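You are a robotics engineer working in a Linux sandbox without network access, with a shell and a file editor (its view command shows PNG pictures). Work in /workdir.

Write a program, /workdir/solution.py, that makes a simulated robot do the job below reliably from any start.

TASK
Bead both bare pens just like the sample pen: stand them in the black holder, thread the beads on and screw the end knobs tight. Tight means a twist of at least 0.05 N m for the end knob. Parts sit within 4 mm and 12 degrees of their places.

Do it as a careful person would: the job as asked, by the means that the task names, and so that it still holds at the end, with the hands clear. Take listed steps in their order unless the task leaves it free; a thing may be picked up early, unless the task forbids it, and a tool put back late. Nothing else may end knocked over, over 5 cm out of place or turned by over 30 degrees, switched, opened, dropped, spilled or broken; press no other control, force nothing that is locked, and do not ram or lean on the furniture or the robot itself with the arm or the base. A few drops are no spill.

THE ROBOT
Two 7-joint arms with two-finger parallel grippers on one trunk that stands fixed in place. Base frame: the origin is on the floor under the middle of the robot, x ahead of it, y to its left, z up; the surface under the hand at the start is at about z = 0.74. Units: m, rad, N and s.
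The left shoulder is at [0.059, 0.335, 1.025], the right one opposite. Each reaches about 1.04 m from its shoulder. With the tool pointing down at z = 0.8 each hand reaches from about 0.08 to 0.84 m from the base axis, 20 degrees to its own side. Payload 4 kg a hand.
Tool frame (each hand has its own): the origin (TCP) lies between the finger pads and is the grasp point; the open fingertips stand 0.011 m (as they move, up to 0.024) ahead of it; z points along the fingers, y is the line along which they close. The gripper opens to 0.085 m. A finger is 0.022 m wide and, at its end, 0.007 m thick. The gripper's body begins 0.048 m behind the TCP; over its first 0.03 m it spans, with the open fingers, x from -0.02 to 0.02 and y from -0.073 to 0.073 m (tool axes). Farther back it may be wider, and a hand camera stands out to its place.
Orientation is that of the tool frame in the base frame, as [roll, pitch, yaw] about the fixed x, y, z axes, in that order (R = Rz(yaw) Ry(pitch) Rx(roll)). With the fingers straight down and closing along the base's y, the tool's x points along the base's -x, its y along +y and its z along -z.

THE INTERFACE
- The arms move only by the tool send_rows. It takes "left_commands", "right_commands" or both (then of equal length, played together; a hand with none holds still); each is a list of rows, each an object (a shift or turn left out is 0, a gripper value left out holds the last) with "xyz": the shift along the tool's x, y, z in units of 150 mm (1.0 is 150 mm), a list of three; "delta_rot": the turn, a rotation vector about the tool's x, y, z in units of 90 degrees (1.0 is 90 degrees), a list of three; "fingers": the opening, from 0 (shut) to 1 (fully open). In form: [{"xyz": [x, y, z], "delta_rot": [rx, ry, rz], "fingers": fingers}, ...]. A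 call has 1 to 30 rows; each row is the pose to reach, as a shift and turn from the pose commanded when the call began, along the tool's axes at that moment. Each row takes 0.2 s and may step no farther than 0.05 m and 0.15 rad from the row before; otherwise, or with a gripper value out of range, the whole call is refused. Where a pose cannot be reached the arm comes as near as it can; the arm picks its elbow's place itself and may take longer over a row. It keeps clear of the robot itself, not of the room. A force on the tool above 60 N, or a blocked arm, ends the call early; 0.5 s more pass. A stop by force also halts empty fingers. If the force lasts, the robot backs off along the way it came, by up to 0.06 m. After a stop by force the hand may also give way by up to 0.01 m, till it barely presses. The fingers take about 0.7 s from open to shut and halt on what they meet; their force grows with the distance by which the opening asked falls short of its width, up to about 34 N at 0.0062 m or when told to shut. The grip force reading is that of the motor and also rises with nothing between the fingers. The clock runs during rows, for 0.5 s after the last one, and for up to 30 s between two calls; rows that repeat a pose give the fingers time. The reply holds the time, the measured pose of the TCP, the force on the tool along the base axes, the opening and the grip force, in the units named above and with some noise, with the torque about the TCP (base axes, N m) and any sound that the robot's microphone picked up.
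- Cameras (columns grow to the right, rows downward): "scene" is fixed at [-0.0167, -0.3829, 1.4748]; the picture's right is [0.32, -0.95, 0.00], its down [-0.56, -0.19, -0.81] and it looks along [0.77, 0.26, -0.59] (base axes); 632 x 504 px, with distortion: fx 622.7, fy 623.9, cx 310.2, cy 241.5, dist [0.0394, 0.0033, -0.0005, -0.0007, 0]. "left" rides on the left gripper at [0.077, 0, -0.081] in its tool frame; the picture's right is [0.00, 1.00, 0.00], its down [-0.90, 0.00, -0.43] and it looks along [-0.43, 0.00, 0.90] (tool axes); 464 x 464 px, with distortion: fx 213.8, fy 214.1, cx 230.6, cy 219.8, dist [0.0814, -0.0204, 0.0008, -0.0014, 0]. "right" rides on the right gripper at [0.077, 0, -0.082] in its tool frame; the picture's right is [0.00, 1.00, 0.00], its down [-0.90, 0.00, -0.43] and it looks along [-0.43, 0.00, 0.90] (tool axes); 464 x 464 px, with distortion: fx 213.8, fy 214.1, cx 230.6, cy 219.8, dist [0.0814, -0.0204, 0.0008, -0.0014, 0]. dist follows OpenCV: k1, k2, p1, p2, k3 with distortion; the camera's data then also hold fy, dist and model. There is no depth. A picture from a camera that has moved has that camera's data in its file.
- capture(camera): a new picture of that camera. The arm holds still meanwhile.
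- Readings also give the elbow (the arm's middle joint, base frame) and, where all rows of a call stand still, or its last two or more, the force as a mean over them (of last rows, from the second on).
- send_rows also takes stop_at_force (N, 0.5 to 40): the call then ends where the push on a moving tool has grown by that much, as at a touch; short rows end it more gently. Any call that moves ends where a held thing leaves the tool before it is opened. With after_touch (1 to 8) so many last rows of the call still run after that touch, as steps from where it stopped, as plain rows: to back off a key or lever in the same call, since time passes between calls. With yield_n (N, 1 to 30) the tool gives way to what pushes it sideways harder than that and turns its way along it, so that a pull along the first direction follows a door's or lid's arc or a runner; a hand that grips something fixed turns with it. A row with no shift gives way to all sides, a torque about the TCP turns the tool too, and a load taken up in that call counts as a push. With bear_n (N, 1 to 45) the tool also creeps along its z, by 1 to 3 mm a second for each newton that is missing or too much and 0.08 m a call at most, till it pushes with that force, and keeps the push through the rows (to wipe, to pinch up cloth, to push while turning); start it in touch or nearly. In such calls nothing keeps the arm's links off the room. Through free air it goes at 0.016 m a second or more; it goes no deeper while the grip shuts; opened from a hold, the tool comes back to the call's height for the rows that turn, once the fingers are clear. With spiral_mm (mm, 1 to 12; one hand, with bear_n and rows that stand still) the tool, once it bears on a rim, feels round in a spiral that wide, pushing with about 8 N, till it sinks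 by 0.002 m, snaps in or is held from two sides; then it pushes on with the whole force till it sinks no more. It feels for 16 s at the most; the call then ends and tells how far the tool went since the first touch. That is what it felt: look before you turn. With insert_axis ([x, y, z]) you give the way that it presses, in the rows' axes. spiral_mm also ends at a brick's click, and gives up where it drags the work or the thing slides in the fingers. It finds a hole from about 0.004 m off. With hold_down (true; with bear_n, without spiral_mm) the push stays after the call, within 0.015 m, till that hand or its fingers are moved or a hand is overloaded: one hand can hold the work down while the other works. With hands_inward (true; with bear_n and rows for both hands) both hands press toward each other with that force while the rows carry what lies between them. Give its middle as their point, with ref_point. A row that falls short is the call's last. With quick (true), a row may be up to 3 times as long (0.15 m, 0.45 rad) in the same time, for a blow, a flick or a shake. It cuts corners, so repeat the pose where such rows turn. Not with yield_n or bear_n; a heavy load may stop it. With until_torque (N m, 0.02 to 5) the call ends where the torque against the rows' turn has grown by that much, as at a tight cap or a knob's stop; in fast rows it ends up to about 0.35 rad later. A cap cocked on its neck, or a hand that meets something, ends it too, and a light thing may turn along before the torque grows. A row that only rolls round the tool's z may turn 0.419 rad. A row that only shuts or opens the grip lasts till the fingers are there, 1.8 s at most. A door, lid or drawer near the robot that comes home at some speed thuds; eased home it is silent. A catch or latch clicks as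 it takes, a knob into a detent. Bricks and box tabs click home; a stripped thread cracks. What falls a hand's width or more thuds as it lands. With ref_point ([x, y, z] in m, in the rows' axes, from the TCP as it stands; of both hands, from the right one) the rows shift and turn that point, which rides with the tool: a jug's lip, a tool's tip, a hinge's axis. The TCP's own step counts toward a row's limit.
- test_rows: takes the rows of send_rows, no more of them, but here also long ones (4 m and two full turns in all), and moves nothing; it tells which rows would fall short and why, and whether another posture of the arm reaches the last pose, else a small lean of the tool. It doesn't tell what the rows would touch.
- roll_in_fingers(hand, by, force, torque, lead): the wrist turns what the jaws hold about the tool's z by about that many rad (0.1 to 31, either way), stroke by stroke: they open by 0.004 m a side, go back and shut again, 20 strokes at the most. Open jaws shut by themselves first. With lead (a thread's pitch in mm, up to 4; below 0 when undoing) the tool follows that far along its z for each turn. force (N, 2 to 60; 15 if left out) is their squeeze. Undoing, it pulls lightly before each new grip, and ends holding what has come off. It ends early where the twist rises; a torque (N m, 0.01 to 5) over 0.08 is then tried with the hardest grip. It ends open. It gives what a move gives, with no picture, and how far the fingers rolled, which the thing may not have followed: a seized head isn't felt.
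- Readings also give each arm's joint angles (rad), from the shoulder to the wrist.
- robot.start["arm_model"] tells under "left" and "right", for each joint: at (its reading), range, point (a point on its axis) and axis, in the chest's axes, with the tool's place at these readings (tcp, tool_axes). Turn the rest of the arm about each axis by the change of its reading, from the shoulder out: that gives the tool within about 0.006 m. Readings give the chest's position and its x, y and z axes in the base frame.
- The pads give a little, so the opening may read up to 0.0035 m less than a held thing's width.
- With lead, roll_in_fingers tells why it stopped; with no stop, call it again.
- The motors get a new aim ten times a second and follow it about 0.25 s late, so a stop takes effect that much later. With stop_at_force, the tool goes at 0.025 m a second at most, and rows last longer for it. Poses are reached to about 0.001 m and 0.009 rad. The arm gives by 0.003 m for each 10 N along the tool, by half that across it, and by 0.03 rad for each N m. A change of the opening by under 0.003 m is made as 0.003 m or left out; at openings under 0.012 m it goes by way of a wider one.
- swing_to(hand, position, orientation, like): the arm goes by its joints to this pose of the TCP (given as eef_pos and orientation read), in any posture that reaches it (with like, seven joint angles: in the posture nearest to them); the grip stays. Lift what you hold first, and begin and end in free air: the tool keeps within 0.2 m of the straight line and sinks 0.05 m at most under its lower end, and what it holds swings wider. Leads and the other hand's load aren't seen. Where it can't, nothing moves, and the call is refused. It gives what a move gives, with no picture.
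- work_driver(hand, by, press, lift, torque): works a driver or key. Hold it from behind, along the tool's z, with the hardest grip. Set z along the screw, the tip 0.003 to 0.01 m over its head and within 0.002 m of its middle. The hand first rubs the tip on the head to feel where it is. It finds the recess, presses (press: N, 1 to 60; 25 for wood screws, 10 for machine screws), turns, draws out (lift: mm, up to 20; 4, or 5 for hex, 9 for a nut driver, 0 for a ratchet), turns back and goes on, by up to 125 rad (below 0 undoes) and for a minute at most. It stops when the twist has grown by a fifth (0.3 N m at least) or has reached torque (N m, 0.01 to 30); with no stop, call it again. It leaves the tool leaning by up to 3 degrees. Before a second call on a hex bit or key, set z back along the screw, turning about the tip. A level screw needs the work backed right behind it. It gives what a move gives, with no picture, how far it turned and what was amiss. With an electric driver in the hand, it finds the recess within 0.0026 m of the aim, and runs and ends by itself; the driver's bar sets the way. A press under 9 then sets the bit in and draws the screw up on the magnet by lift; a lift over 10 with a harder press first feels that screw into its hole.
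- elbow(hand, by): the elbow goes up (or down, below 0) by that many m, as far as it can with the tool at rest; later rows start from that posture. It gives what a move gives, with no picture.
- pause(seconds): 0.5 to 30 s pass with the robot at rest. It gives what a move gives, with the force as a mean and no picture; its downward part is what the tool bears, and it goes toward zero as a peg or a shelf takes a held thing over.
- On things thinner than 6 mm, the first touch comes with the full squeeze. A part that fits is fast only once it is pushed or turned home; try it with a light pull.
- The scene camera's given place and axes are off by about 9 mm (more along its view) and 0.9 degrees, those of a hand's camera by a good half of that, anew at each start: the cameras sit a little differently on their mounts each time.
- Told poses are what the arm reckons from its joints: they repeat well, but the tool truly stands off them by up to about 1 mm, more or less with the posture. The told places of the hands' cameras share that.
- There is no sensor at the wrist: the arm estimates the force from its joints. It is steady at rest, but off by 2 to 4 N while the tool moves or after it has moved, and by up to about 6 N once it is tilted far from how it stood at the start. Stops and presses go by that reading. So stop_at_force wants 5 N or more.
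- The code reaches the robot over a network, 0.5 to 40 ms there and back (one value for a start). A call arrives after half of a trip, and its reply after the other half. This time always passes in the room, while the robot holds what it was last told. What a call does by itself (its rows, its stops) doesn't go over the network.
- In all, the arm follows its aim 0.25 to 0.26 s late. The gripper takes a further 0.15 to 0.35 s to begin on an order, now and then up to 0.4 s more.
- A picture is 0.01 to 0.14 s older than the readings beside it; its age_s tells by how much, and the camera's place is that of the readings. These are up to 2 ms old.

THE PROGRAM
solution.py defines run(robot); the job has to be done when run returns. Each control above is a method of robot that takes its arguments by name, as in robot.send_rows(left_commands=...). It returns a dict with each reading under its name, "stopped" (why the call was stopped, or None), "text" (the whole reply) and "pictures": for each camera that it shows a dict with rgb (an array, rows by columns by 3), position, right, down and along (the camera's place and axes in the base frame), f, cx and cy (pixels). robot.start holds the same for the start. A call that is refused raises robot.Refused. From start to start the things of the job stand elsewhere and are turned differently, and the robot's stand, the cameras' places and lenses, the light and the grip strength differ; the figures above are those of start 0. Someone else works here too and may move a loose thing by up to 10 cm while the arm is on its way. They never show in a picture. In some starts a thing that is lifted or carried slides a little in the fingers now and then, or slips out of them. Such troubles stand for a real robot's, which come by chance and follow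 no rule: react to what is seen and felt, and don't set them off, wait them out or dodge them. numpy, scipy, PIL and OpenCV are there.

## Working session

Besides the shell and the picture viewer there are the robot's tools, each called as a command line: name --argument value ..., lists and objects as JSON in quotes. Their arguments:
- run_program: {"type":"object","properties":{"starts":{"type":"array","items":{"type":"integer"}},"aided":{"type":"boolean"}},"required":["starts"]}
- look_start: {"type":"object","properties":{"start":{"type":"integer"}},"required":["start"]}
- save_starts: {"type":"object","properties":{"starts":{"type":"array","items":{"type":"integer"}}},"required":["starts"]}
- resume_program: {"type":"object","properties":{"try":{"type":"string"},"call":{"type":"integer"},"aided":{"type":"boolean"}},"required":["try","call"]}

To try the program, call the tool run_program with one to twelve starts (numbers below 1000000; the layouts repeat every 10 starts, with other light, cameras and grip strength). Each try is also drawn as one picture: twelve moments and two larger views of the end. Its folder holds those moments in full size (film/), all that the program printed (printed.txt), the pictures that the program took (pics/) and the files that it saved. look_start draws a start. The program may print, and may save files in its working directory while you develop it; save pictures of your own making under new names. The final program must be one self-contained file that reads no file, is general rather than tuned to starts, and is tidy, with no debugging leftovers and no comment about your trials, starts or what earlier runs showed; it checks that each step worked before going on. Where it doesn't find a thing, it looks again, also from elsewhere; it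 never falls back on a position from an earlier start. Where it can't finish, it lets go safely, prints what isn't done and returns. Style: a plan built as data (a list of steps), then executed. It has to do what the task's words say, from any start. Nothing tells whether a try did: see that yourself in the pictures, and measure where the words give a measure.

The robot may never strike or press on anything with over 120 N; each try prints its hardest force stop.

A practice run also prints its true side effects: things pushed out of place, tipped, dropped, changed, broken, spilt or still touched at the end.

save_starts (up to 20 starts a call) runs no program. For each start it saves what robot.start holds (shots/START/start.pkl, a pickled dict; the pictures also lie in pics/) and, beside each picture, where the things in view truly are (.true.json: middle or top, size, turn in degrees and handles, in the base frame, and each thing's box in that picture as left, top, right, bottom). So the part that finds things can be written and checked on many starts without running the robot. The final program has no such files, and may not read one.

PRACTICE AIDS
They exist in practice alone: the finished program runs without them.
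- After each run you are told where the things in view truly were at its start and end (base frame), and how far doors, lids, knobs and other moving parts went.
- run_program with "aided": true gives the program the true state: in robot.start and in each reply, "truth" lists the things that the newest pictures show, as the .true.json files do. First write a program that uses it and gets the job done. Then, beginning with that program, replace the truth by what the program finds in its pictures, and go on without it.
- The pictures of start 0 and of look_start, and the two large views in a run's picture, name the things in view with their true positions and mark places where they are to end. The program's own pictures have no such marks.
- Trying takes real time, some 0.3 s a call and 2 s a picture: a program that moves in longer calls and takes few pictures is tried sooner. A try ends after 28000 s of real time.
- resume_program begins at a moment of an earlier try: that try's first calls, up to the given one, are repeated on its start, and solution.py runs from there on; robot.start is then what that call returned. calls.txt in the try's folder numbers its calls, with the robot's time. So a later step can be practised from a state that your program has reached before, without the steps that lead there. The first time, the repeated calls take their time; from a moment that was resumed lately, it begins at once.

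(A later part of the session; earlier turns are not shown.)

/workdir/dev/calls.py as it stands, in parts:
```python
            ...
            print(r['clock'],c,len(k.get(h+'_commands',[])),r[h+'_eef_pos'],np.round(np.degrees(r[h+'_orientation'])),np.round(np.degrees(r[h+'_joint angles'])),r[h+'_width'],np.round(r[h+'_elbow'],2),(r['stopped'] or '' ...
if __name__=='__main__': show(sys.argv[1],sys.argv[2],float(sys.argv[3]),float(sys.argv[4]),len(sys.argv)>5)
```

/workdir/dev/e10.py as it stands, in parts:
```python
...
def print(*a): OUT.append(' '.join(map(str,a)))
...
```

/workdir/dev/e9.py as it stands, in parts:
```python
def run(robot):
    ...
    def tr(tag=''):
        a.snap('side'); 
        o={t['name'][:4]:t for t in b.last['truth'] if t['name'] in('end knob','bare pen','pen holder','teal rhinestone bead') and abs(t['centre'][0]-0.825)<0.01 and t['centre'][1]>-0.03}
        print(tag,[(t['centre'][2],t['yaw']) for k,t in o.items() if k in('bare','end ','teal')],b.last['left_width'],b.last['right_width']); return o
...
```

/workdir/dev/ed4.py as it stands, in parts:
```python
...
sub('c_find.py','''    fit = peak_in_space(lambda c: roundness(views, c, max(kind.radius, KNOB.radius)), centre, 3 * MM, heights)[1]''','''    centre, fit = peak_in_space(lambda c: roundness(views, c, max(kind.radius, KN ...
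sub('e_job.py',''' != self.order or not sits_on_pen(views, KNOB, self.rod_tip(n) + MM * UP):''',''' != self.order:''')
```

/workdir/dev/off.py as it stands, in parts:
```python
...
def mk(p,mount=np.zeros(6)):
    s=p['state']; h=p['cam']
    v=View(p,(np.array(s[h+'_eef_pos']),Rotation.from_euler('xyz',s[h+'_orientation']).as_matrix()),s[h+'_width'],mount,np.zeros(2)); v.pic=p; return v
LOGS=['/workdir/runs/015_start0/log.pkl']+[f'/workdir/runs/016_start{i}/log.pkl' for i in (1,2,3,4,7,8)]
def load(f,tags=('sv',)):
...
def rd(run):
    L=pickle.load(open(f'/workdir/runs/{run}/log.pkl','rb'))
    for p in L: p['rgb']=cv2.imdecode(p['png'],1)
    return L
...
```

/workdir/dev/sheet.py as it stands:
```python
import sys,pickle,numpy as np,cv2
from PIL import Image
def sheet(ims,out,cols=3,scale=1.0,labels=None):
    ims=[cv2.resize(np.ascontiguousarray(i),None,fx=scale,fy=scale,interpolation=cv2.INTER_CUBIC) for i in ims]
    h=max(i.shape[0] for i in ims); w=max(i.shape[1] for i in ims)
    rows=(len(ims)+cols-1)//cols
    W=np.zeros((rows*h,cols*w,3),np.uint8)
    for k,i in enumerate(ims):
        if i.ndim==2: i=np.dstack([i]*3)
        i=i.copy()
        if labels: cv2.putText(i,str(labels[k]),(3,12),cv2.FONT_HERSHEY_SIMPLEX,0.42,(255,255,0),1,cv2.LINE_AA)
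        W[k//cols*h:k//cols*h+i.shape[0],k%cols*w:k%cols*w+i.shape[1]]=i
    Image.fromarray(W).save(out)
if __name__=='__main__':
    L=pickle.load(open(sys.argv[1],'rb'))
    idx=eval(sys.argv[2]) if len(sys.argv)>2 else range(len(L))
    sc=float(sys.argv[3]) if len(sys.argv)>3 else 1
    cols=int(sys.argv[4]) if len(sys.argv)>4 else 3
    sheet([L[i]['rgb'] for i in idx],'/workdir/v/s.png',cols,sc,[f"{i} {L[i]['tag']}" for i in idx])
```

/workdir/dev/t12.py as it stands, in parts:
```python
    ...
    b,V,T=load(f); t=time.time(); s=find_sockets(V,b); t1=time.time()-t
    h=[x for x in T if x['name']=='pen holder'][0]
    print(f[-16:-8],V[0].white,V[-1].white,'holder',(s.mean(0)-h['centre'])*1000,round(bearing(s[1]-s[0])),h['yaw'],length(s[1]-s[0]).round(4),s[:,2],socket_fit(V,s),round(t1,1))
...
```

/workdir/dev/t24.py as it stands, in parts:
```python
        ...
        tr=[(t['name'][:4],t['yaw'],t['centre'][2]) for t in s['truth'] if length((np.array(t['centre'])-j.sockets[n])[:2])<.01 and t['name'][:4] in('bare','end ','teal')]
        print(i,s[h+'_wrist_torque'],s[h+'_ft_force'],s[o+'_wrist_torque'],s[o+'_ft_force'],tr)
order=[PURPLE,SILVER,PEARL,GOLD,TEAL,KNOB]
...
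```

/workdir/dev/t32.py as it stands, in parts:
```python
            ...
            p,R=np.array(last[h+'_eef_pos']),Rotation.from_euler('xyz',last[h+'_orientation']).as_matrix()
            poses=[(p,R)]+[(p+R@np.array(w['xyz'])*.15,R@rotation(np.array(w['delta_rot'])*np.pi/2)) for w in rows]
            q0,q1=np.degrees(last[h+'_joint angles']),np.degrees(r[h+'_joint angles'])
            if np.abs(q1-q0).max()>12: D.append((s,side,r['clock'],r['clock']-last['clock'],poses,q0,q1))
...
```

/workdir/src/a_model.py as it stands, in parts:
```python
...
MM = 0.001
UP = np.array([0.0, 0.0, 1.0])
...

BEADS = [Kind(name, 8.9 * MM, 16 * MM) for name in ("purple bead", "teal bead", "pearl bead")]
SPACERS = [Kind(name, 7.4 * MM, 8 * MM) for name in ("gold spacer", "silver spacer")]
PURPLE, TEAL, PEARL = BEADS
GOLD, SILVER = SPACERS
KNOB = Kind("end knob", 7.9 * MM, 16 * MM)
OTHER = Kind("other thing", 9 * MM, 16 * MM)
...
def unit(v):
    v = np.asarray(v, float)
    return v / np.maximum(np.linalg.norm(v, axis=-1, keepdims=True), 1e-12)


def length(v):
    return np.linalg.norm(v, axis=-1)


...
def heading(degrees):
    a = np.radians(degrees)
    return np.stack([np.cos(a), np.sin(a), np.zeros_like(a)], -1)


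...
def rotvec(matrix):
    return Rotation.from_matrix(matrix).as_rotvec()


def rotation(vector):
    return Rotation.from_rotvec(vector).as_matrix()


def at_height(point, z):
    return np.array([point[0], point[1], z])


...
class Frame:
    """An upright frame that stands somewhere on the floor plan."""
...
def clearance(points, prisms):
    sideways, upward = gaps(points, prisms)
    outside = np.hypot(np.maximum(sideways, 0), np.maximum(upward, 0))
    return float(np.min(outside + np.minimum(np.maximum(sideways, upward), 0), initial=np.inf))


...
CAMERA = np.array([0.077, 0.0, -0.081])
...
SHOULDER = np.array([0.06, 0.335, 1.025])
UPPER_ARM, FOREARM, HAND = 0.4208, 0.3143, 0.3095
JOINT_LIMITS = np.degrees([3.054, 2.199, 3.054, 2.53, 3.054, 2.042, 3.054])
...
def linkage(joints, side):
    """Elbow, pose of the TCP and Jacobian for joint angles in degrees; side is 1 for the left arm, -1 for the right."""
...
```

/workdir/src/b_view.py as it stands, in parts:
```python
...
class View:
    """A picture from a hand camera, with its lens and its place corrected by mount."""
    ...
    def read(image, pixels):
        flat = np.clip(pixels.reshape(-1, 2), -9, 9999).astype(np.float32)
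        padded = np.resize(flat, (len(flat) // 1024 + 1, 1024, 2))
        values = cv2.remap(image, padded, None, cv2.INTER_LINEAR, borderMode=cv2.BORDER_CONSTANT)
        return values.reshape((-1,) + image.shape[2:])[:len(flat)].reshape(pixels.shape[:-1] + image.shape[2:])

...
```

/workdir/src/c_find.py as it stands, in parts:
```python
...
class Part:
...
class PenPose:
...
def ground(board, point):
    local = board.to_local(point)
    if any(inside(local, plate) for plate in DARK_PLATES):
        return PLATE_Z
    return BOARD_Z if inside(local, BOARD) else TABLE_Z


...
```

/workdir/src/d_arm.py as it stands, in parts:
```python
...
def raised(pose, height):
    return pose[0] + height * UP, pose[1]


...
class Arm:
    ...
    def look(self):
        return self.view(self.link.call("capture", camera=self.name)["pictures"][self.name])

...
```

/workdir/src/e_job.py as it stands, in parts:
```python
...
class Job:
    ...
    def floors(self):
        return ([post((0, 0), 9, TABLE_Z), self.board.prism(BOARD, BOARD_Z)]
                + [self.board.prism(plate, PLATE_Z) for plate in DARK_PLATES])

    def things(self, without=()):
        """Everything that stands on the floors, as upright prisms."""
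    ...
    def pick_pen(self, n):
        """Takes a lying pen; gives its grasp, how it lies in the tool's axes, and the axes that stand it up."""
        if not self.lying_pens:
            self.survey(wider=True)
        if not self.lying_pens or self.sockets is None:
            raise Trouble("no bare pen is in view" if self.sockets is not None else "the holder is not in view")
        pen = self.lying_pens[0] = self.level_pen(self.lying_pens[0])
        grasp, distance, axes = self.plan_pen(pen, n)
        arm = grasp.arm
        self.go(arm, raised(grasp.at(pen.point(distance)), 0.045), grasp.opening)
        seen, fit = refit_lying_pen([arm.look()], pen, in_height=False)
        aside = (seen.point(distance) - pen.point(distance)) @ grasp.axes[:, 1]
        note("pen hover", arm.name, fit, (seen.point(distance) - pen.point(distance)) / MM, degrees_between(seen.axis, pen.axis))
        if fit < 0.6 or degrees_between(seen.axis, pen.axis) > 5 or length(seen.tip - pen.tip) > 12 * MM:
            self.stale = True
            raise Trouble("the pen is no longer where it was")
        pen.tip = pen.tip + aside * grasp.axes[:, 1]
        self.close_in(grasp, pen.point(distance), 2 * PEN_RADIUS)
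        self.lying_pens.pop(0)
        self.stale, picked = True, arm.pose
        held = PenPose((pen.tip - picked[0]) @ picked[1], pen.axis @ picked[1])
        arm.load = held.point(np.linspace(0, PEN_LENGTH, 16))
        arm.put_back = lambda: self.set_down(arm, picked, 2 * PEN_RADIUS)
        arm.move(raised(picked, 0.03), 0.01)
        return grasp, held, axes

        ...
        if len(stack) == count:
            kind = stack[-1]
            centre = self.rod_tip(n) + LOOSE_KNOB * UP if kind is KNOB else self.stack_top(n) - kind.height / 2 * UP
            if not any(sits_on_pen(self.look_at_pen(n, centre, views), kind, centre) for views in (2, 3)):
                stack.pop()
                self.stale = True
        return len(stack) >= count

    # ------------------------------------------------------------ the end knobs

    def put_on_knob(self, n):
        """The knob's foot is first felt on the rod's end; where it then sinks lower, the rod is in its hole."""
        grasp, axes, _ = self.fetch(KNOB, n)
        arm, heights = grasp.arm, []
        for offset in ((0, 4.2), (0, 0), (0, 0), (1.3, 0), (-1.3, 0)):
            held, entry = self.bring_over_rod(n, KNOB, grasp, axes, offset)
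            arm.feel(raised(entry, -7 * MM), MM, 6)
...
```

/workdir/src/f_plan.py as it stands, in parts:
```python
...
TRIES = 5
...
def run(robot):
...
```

```bash
cd /workdir; cat > dev/t34.py <<'EOF'
exec(open('/workdir/dev/off.py').read())
ims=[];lab=[]
for s,i,name in ((2,42,'purple'),(2,81,'pearl'),(2,82,'pearl'),(3,82,'teal'),(3,97,'teal'),(9,136,'end'),(8,223,'end'),(4,90,'purple')):
    L=rd(f'025_start{s}'); p=L[i]; ims.append(p['rgb']); lab.append(f'{s} #{i}')
    print(s,i,[(n[:4],np.round(c,3).tolist()) for n,c in p['parts'] if n.startswith(name)],[(t['centre'],t['tilt']) for t in p['state']['truth'] if t['name'].startswith(name)])
sheet(ims,'/workdir/v/s.png',4,.85,lab)
EOF
python3 dev/t34.py; grep -A3 "STEP thread part 5 onto pen 1" runs/025_start3/notes.txt | cut -c1-150; grep -B6 -A2 "STOPPED" runs/025_start3/notes.txt | cut -c1-150; grep "stock" runs/025_start8/notes.txt | cut -c1-700
```

```text
2 42 [('purp', [0.661, 0.32, 0.748]), ('purp', [0.691, 0.13, 0.761])] [([0.691, 0.131, 0.761], 0), ([0.584, 0.346, 0.748], 180)]
2 81 [('pear', [0.621, 0.101, 0.761]), ('pear', [0.61, -0.314, 0.748])] [([0.61, -0.314, 0.748], 0), ([0.621, 0.101, 0.762], 111)]
2 82 [('pear', [0.61, -0.314, 0.748]), ('pear', [0.623, 0.129, 0.761])] [([0.61, -0.314, 0.748], 0), ([0.646, 0.118, 0.761], 0)]
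3 82 [('teal', [0.68, -0.291, 0.748]), ('teal', [0.71, 0.198, 0.765])] [([0.698, -0.39, 0.748], 0), ([0.709, 0.198, 0.765], 0)]
3 97 [('teal', [0.699, -0.39, 0.748]), ('teal', [0.709, 0.199, 0.765])] [([0.698, -0.39, 0.748], 0), ([0.709, 0.198, 0.765], 0)]
9 136 [('end ', [0.537, 0.297, 0.748]), ('end ', [0.814, -0.05, 0.756])] [([0.525, 0.232, 0.748], 0)]
8 223 [('end ', [0.701, -0.267, 0.761])] [([0.701, -0.266, 0.761], 82), ([0.805, -0.114, 0.905], 2)]
4 90 [('purp', [0.663, 0.121, 0.761])] [([0.664, 0.121, 0.762], 97), ([0.794, -0.088, 0.84], 0)]
 370.5 #82 STEP thread part 5 onto pen 1
 370.5 #82 grasp teal bead right 20 0.02 0.0258
 377.4 #83 hover teal bead 0.115 [ 5.08 -5.5   0.  ]
 377.4 #83 TROUBLE the teal bead is no longer where it was carry_out/call/thread/fetch/hover_over/give_up
 377.4 #83 hover teal bead 0.115 [ 5.08 -5.5   0.  ]
 377.4 #83 TROUBLE the teal bead is no longer where it was carry_out/call/thread/fetch/hover_over/give_up
 417.5 #97 stock [('purple', 0.26, 0.63, 0.203, 0.761), ('teal b', 0.34, 0.699, -0.39, 0.748), ('teal b', 0.29, 0.709, 0.199, 0.765), ('gold s', 0.56,
 417.5 #97 grasp teal bead right -4 0.03 0.0258
 425.6 #98 hover teal bead 0.583 [-1.75  1.    0.  ]
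 425.6 #98 hole [ 0.02 -0.07  1.  ] 1.26
 432.8 #98 STOPPED stopped in row 5 (right hand): the held thing left the tool; the commanded pose is now the measured one
 432.8 #98 TROUBLE the right arm stopped: stopped in row 5 (right hand): the held thing left the tool; the commanded pose is now the measured one carr
 452.9 #103 TROUBLE the left arm fell short of its goal carry_out/recover/survey/tour/go/travel
  59.8 #20 stock [('purple', 0.5, 0.605, 0.204, 0.748), ('purple', 0.48, 0.707, -0.032, 0.756), ('teal b', 0.51, 0.572, -0.346, 0.748), ('teal b', 0.41, 0.688, 0.065, 0.761), ('gold s', 0.6, 0.651, -0.304, 0.761), ('silver', 0.59, 0.71, 0.152, 0.761), ('silver', 0.56, 0.708, -0.304, 0.761), ('pearl ', 0.41, 0.632, 0.047, 0.761), ('pearl ', 0.18, 0.614, -0.358, 0.748), ('end kn', 0.18, 0.703, -0.266, 0.761), ('end kn', 0.16, 0.569, 0.11, 0.756), ('other ', 0.61, 0.596, 0.054, 0.761), ('other ', 0.4, 0.653, 0.152, 0.765), ('other ', 0.35, 0.709, -0.206, 0.765), ('other ', 0.0, 0.595, -0.206, 0.765)] 2 [[0.803, -0.116, 0.792], [0.788, -0.036, 0.792]]
 552.5 #131 stock [('teal b', 0.34, 0.687, 0.064, 0.761), ('gold s', 0.56, 0.595, 0.054, 0.761), ('end kn', 0.19, 0.569, 0.11, 0.756), ('end kn', 0.16, 0.701, -0.267, 0.761), ('other ', 0.29, 0.709, -0.207, 0.765), ('other ', 0.28, 0.653, 0.154, 0.761), ('other ', 0.0, 0.595, -0.206, 0.765), ('other ', 0.0, 0.709, -0.255, 0.765)] 0 [[0.802, -0.116, 0.792], [0.785, -0.037, 0.792]]
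```

View /workdir/v/s.png

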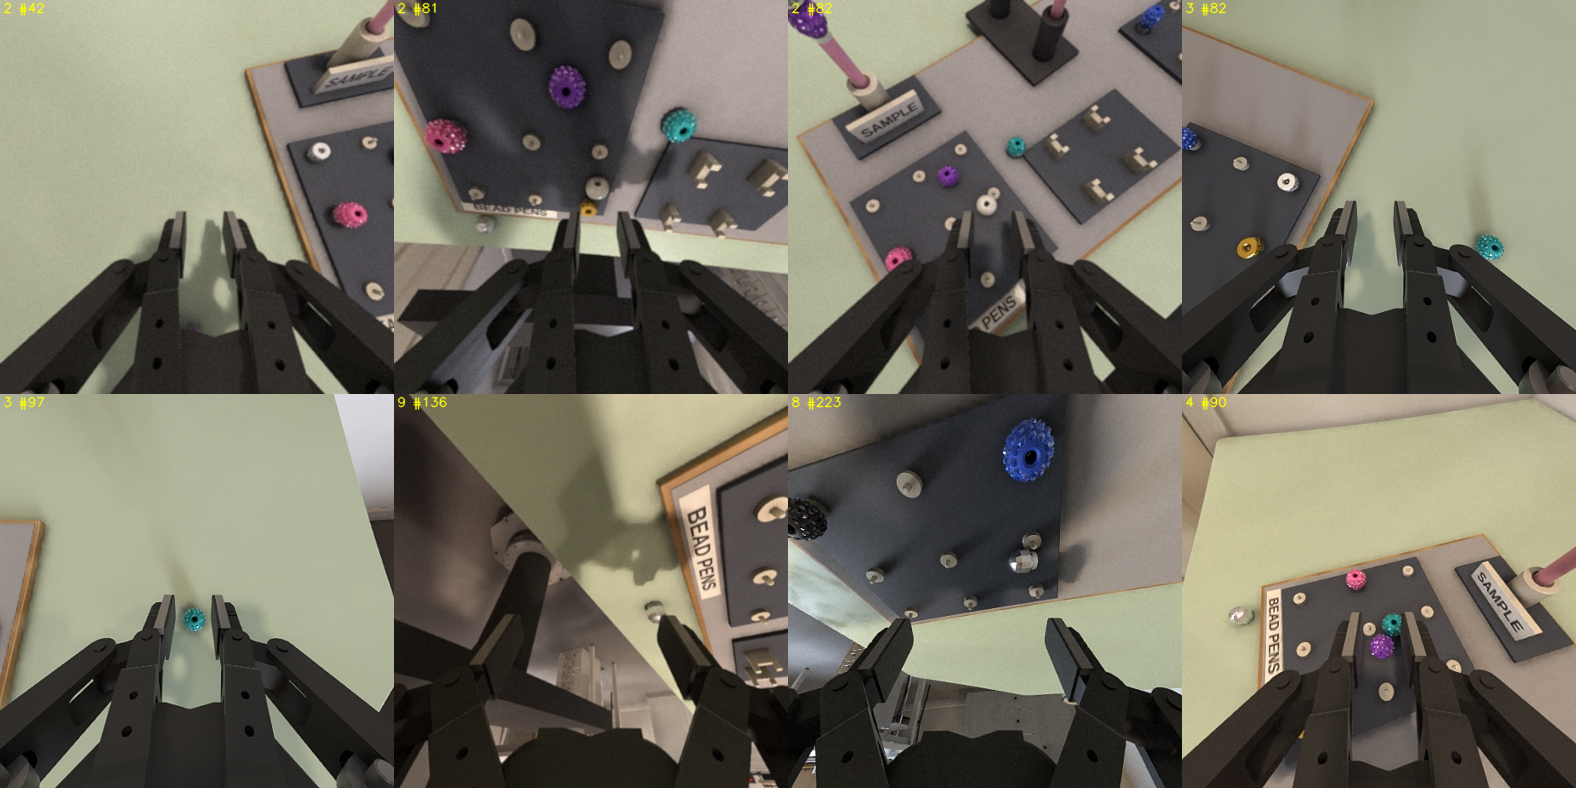

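```bash
cd /workdir; cat > dev/mklay.py <<'EOF'
exec(open('/workdir/dev/off.py').read())
out={}
for s in range(10):
    L=rd(f'025_start{s}'); st,_=pickle.load(open(f'/workdir/runs/025_start{s}/calls.pkl','rb')); seen={}
    for p in L[:20]:
        for x in p['state'].get('truth',[]): seen[(x['name'],)+tuple(np.round(x['centre'],2))]=x
    p=L[20]; pic={k:p[k] for k in ('f','fy','cx','cy','dist')}
    out[s]=dict(board=p['board'],truth=list(seen.values()),q={h:np.degrees(st[h+'_joint angles']) for h in ('left','right')},pic=pic)
    print(s,np.round(p['board'][0],3),[(t['name'][:4],t['tilt']) for t in seen.values() if 20<t.get('tilt',0)<160 and 'pen' not in t['name']])
pickle.dump(out,open('/workdir/dev/layouts.pkl','wb')); print({t['name'] for t in out[0]['truth']})
EOF
python3 dev/mklay.py
cat > dev/fake.py <<'EOF'
"""kinematics-only robot: python3 dev/fake.py seed0 seed1 [v]"""
import os; os.environ['OMP_NUM_THREADS']=os.environ['OPENBLAS_NUM_THREADS']='1'
exec(open('/workdir/dev/off.py').read())
import traceback
cv2.setNumThreads(0)
LAY=pickle.load(open('/workdir/dev/layouts.pkl','rb')); VERB=len(sys.argv)>3
def note(*a):
    if a[0]=='TROUBLE': W.ev.append(f"T[{a[1]} @{'/'.join(l.split(' in ')[-1] for l in a[2].split(chr(10)) if l.startswith('  File'))[15:]}]")
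    elif VERB: print(round(W.t),*a)
def swivel(q,side):
    e,(p,R),_=linkage(q,side); sh=SHOULDER*[1,side,1]; al=unit(p-HAND*R[:,2]-sh); ab=unit(UP-al*al[2]); out=side*np.cross(ab,al)
    return np.degrees(np.arctan2((e-sh)@out,(e-sh)@ab))
def ik(q,pose,side):
    p,R=linkage(q,side)[1]
    for share in (.34,.5,1,1,1):
        _,(p,R),J=linkage(q,side); e=np.r_[pose[0]-p,rotvec(pose[1]@R.T)]*share
        for _ in range(2):
            d=np.degrees(J.T@np.linalg.solve(J@J.T+1e-4*np.eye(6),e)); over=np.abs(q+d)>JOINT_LIMITS
            if not over.any(): break
            J=J*~over
        q=np.clip(q+d*min(1,25/max(np.abs(d).max(),1e-9)),-JOINT_LIMITS,JOINT_LIMITS)
    return q
class W: pass
def where():
    f=sys._getframe(1); n=[]
    while f:
        if f.f_code.co_filename.endswith('e_job.py') and f.f_code.co_name[0]!='<': n.append(f.f_code.co_name)
        f=f.f_back
    return '/'.join(n[::-1][-4:])
class Fake:
    Refused=KeyError
    def __init__(s,lay): s.q={h:q.copy() for h,q in lay['q'].items()}; s.w={'left':.085,'right':.085}; s.lay=lay; s.bad={'left':False,'right':False}; s.start=s.rep()
    def rep(s):
        r={'stopped':None,'text':'','clock':W.t}
        for h,side in (('left',1),('right',-1)):
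            p,R=linkage(s.q[h],side)[1]; r.update({h+'_eef_pos':p,h+'_orientation':Rotation.from_matrix(R).as_euler('xyz'),h+'_width':s.w[h],h+'_joint angles':np.radians(s.q[h]),h+'_ft_force':np.zeros(3)})
        return r
    def watch(s,h,side):
        q=s.q[h]; e=linkage(q,side)[0]; b=abs(q[4])>115 or abs(swivel(q,side))>95
        if b and not s.bad[h]: W.ev.append(f'flip[{h[0]} {np.round(q).astype(int).tolist()} {where()}]')
        s.bad[h]=b; W.ey=max(W.ey,e[1]-W.board.origin[1]); W.ez=min(W.ez,e[2])
    def send_rows(s,left_commands=None,right_commands=None,**k):
        h,side,rows=('left',1,left_commands) if left_commands else ('right',-1,right_commands)
        p,R=linkage(s.q[h],side)[1]; last=(p,R); short=0; assert len(rows)<=30
        for w in rows:
            pose=(p+R@np.array(w['xyz'])*.15,R@rotation(np.array(w['delta_rot'])*np.pi/2))
            if length(pose[0]-last[0])>.05 or length(rotvec(last[1].T@pose[1]))>.15: raise KeyError('step too long')
            last=pose; s.q[h]=ik(s.q[h],pose,side); s.watch(h,side); short=max(short,length(linkage(s.q[h],side)[1][0]-pose[0]))
            if 'fingers' in w: s.w[h]=w['fingers']*.085 or W.size
        if short>.004: W.ev.append(f'short[{h[0]} {short*1e3:.0f} {where()}]')
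        W.t+=.2*len(rows)+.5; return s.rep()
    def elbow(s,hand,by):
        side=1 if hand=='left' else -1; q=s.q[hand]; pose=linkage(q,side)[1]
        for _ in range(40):
            n=np.linalg.svd(linkage(q,side)[2])[2][-1]*4
            c=max((ik(q+d*n,pose,side) for d in (1,-1)),key=lambda c: np.sign(by)*linkage(c,side)[0][2])
            if np.sign(by)*(linkage(c,side)[0][2]-linkage(q,side)[0][2])<.0007 or np.any(np.abs(c)>JOINT_LIMITS-2): break
            q=c
        s.q[hand]=q; s.watch(hand,side); W.t+=1.2; W.elbows+=1; return s.rep()
    def capture(s,camera):
        p,R=linkage(s.q[camera],1 if camera=='left' else -1)[1]; r=s.rep(); W.pics+=1
        r['pictures']={camera:dict(s.lay['pic'],rgb=BLANK,position=p+R@CAMERA,right=R[:,1],down=R@[-.9,0,-.43],along=R@[-.43,0,.9])}; return r
BLANK=np.zeros((464,464,3),np.uint8); View.edge_tensor=lambda s: None
def find_board(v): return W.board,1
def calibrate(v,b): return b,np.zeros((2,6))
def white_balance(*a): return 0
def find_sockets(v,b): return W.sockets.copy() if W.job.sockets is None else W.job.sockets.copy()
def find_lying_pens(v,b): return [PenPose(p.tip,p.axis) for p in W.pens[sum(p.standing for p in W.job.pens):]]
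def sort_parts(*a): return [Part(k,c.copy(),W.rng.random()) for k,c,ax in W.parts]
def near(c): return min(W.parts,key=lambda x: length(x[1]-c))
def read_order(*a): return [PURPLE,SILVER,PEARL,GOLD,TEAL]
def refit_lying_pen(v,p,**k): return p,2
def refit_held_pen(v,p): return p,2
def climb(f,s,*a,**k): return np.array(s),1.
def is_there(*a): return True
def sits_on_pen(*a): return True
def hole_axis(v,k,c,**o): return near(c[0])[2],1
def part_axis(v,p): return near(p.centre)[2]
def finger_midline(v): return 0
def upright_fit(v,k,c): return -np.abs(np.arange(len(c))-len(c)//2)*1.
def shaft_edges(v,p,a,r): return 1-np.abs(np.arange(len(p))-len(p)//2)[:,None]*np.ones(p.shape[:2])*.01
def pattern_likeness(*a): return .3
FEWEST_TURNS=1
_ci,_lift,_aside,_feel,_pk=Job.close_in,Job.lift,Job.set_aside,Arm.feel,Job.put_on_knob
def ci(s,g,p,size): W.size=size-.0005; _ci(s,g,p,size)
def lift(s,part,g): x=near(part.centre); W.parts=[y for y in W.parts if y is not x]; W.held=x; _lift(s,part,g)
def aside(s,part,g,*a):
    _aside(s,part,g,*a); ax=g.arm.pose[1]@(W.held[2]@g.axes); ax=ax if part.kind is KNOB else ax*np.sign(ax[2]); W.moves+=1
    W.parts.append((part.kind,s.parts[-1].centre,UP if ax[2]>.92 else unit(ax*[1,1,0])))
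def feel(s,goal,step=5*MM,force=7):
    if step==MM: W.probe+=1; goal=raised(goal,.0065 if W.probe%2 else .004)
    return _feel(s,goal,step,force)
Job.close_in,Job.lift,Job.set_aside,Arm.feel=ci,lift,aside,feel
_scr=Job.screw_tight
def scr(s,n): W.size=.0135; _scr(s,n)
Job.screw_tight=scr
_ji=Job.__init__
def ji(s,r): _ji(s,r); W.job=s
Job.__init__=ji
NAMES={'purple rhinestone bead':PURPLE,'teal rhinestone bead':TEAL,'pearl bead':PEARL,'gold spacer':GOLD,'silver spacer':SILVER,'end knob':KNOB}
def world(seed):
    lay=LAY[seed%10]; rng=W.rng=np.random.default_rng(seed); W.board=Frame(*lay['board']); W.parts=[]; W.pens=[]
    W.t=W.ey=W.pics=W.elbows=W.probe=W.moves=0; W.ez=9; W.ev=[]
    for t in lay['truth']:
        c=np.array(t['centre'])
        if t['name']=='pen holder': W.sockets=np.array([at_height(c+s*.04*heading(t['yaw']),.792) for s in (-1,1)])
        elif t['name']=='bare pen': a=heading(W.board.yaw+90); W.pens.append(PenPose(c+.075*a,-a))
        elif (t['name'] in NAMES or t['name'].endswith('bead')) and c[2]<.78:
            W.parts.append((NAMES.get(t['name'],OTHER),c,heading(rng.uniform(0,360)) if 20<t['tilt']<160 else UP))
    if seed>=10:
        j=Job(Fake(lay)); j.board=W.board; j.sockets=W.sockets; j.lying_pens=W.pens
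        for i in rng.choice([i for i,p in enumerate(W.parts) if p[0] is not OTHER],4,replace=False):
            k,c,_=W.parts[i]; j.parts=[Part(a,b,1) for n,(a,b,_) in enumerate(W.parts) if n!=i]
            for _ in range(50):
                d=c+rng.uniform(0,.1)*heading(rng.uniform(0,360)); z=ground(W.board,d); d=at_height(d,z+k.height/2)
                if d[0]>.48 and clearance(at_height(d,z)[None],j.things()+[f for f in j.floors() if f[-1]>z+MM])>k.radius:
                    W.parts[i]=(k,d,heading(rng.uniform(0,360)) if k not in SPACERS and rng.random()<.6 else UP); break
    return lay
import io,contextlib
if __name__=='__main__':
  for seed in range(int(sys.argv[1]),int(sys.argv[2])):
    t0=time.time(); lay=world(seed); TRIES=3; o=io.StringIO()
    with contextlib.redirect_stdout(sys.stdout if VERB else o): run(Fake(lay))
    last=o.getvalue().strip().split('\n')[-1]
    print(seed,'OK' if last.startswith('Both') else 'FAIL '+last[10:40],f't={W.t:.0f} pics={W.pics} re={W.moves} elb={W.elbows} ey={W.ey:.2f} ez={W.ez:.2f} cpu={time.time()-t0:.0f}',*list(dict.fromkeys(W.ev))[:5],flush=True)
EOF
(timeout 550 python3 dev/fake.py 0 5 > v/a.txt 2>&1 &  timeout 550 python3 dev/fake.py 5 10 > v/b.txt 2>&1; wait); cut -c1-600 v/a.txt v/b.txt
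```

```text
0 [ 0.716 -0.01   0.   ] []
1 [ 0.695 -0.083  0.   ] [('teal', 112)]
2 [ 0.69  -0.025  0.   ] [('pear', 111)]
3 [0.682 0.021 0.   ] [('pear', 83), ('end ', 90)]
4 [ 0.696 -0.039  0.   ] [('purp', 97)]
5 [ 0.682 -0.109  0.   ] [('pear', 83), ('teal', 83), ('pear', 111)]
6 [0.681 0.063 0.   ] []
7 [ 0.705 -0.077  0.   ] [('purp', 83), ('pear', 97)]
8 [ 0.69  -0.076  0.   ] [('end ', 69)]
9 [0.69  0.075 0.   ] []
{'purple rhinestone bead', 'end knob', 'pen holder', 'sample pen', 'pearl bead', 'pink rhinestone bead', 'bead peg plate', 'silver spacer', 'bare pen', 'black rhinestone bead', 'gold spacer', 'teal rhinestone bead', 'pen rest'}
0 OK t=735 pics=190 re=0 elb=1 ey=0.50 ez=1.07 cpu=19 flip[l [-8, 52, -40, 83, -115, -22, 141] thread/bring_over_rod/go] flip[l [-15, 28, -17, 105, 123, -29, -106] fetch/hover_over/go/park] flip[r [9, 38, -12, 114, 116, 17, -124] thread/fetch/hover_over/go] flip[l [-9, 37, -7, 91, 116, -19, -96] screw_tight/park]
1 OK t=774 pics=193 re=1 elb=2 ey=0.51 ez=1.05 cpu=22
2 FAIL thread part 3 onto pen 1; thre t=251 pics=66 re=0 elb=0 ey=0.38 ez=1.02 cpu=14 T[the pearl bead cannot be grasped where it lies @thread/fetch/rehandle]
3 OK t=824 pics=200 re=2 elb=5 ey=0.52 ez=1.04 cpu=27 flip[r [36, 43, 30, 80, 117, -38, -113] thread/bring_over_rod/go] flip[r [39, 46, 26, 78, 116, -37, -110] thread/bring_over_rod/look_past_load/go] flip[r [39, 47, 24, 78, 116, -35, -110] carries/look_at_pen/look_past_load/go] flip[r [35, 43, 25, 80, 117, -38, -107] thread/fetch/hover_over/go] flip[r [32, 42, 25, 87, 115, -27, -115] thread/bring_over_rod/go]
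4 OK t=752 pics=196 re=1 elb=1 ey=0.49 ez=1.12 cpu=24 flip[l [36, 47, 28, 108, -123, 23, -56] fetch/rehandle/hover_over/go] flip[l [5, 30, 9, 99, 119, -33, -108] screw_tight/park] short[l 87 examine/look_round/look_from/go]
5 FAIL thread part 3 onto pen 1; thre t=285 pics=66 re=0 elb=11 ey=0.53 ez=1.07 cpu=8 T[the left elbow would meet the wall @thread/fetch/examine/look_round/<genexpr>/look_from/go/travel/send/rows_clear_of_wall]
6 OK t=794 pics=190 re=0 elb=2 ey=0.50 ez=0.97 cpu=22 flip[l [14, 45, 7, 105, -119, 16, 129] thread/fetch/hover_over/go] flip[l [3, 48, 10, 104, -116, 22, 132] thread/fetch/lift/close_in] short[l 6 carries/look_at_pen/look_past_load/go] flip[l [17, 41, 10, 108, -117, 17, 126] thread/fetch/hover_over/go] flip[l [26, 38, 11, 111, -118, 13, 122] examine/look_round/look_from/go]
7 FAIL thread part 1 onto pen 2; thre t=433 pics=99 re=1 elb=0 ey=0.49 ez=1.03 cpu=23 flip[r [26, 77, -58, -9, 56, 115, 56] examine/look_round/look_from/go] short[r 12 examine/look_round/look_from/go] T[the purple bead cannot be grasped where it lies @thread/fetch/rehandle] flip[r [37, 79, -51, -14, 63, 116, 53] recover/clear_hands/park] flip[r [23, 78, 0, -10, 4, 110, 48] recover/clear_hands/park]
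8 OK t=763 pics=195 re=1 elb=5 ey=0.50 ez=1.07 cpu=24 flip[r [-22, 50, -38, 106, 118, 25, -103] thread/fetch/hover_over/go] flip[r [11, 55, -36, 99, 116, 23, -96] thread/fetch/lift/close_in] flip[r [-24, 50, -41, 108, 119, 15, -88] thread/fetch/hover_over/go] flip[r [24, 41, 17, 89, 120, -22, -117] thread/bring_over_rod/go] flip[r [20, 38, 47, 99, 119, -21, -121] fetch/hover_over/go/park]
9 OK t=788 pics=190 re=0 elb=2 ey=0.50 ez=0.90 cpu=23 flip[l [-3, 36, 12, 121, 119, -21, -34] examine/look_round/look_from/go] flip[l [28, 61, 61, 95, 115, -46, -171] examine/look_round/look_from/go] flip[l [27, 87, 99, 90, 80, -104, -133] put_on_knob/fetch/hover_over/go] flip[l [17, 80, 72, 52, 117, -117, 2] put_on_knob/fetch/hover_over/go]
```

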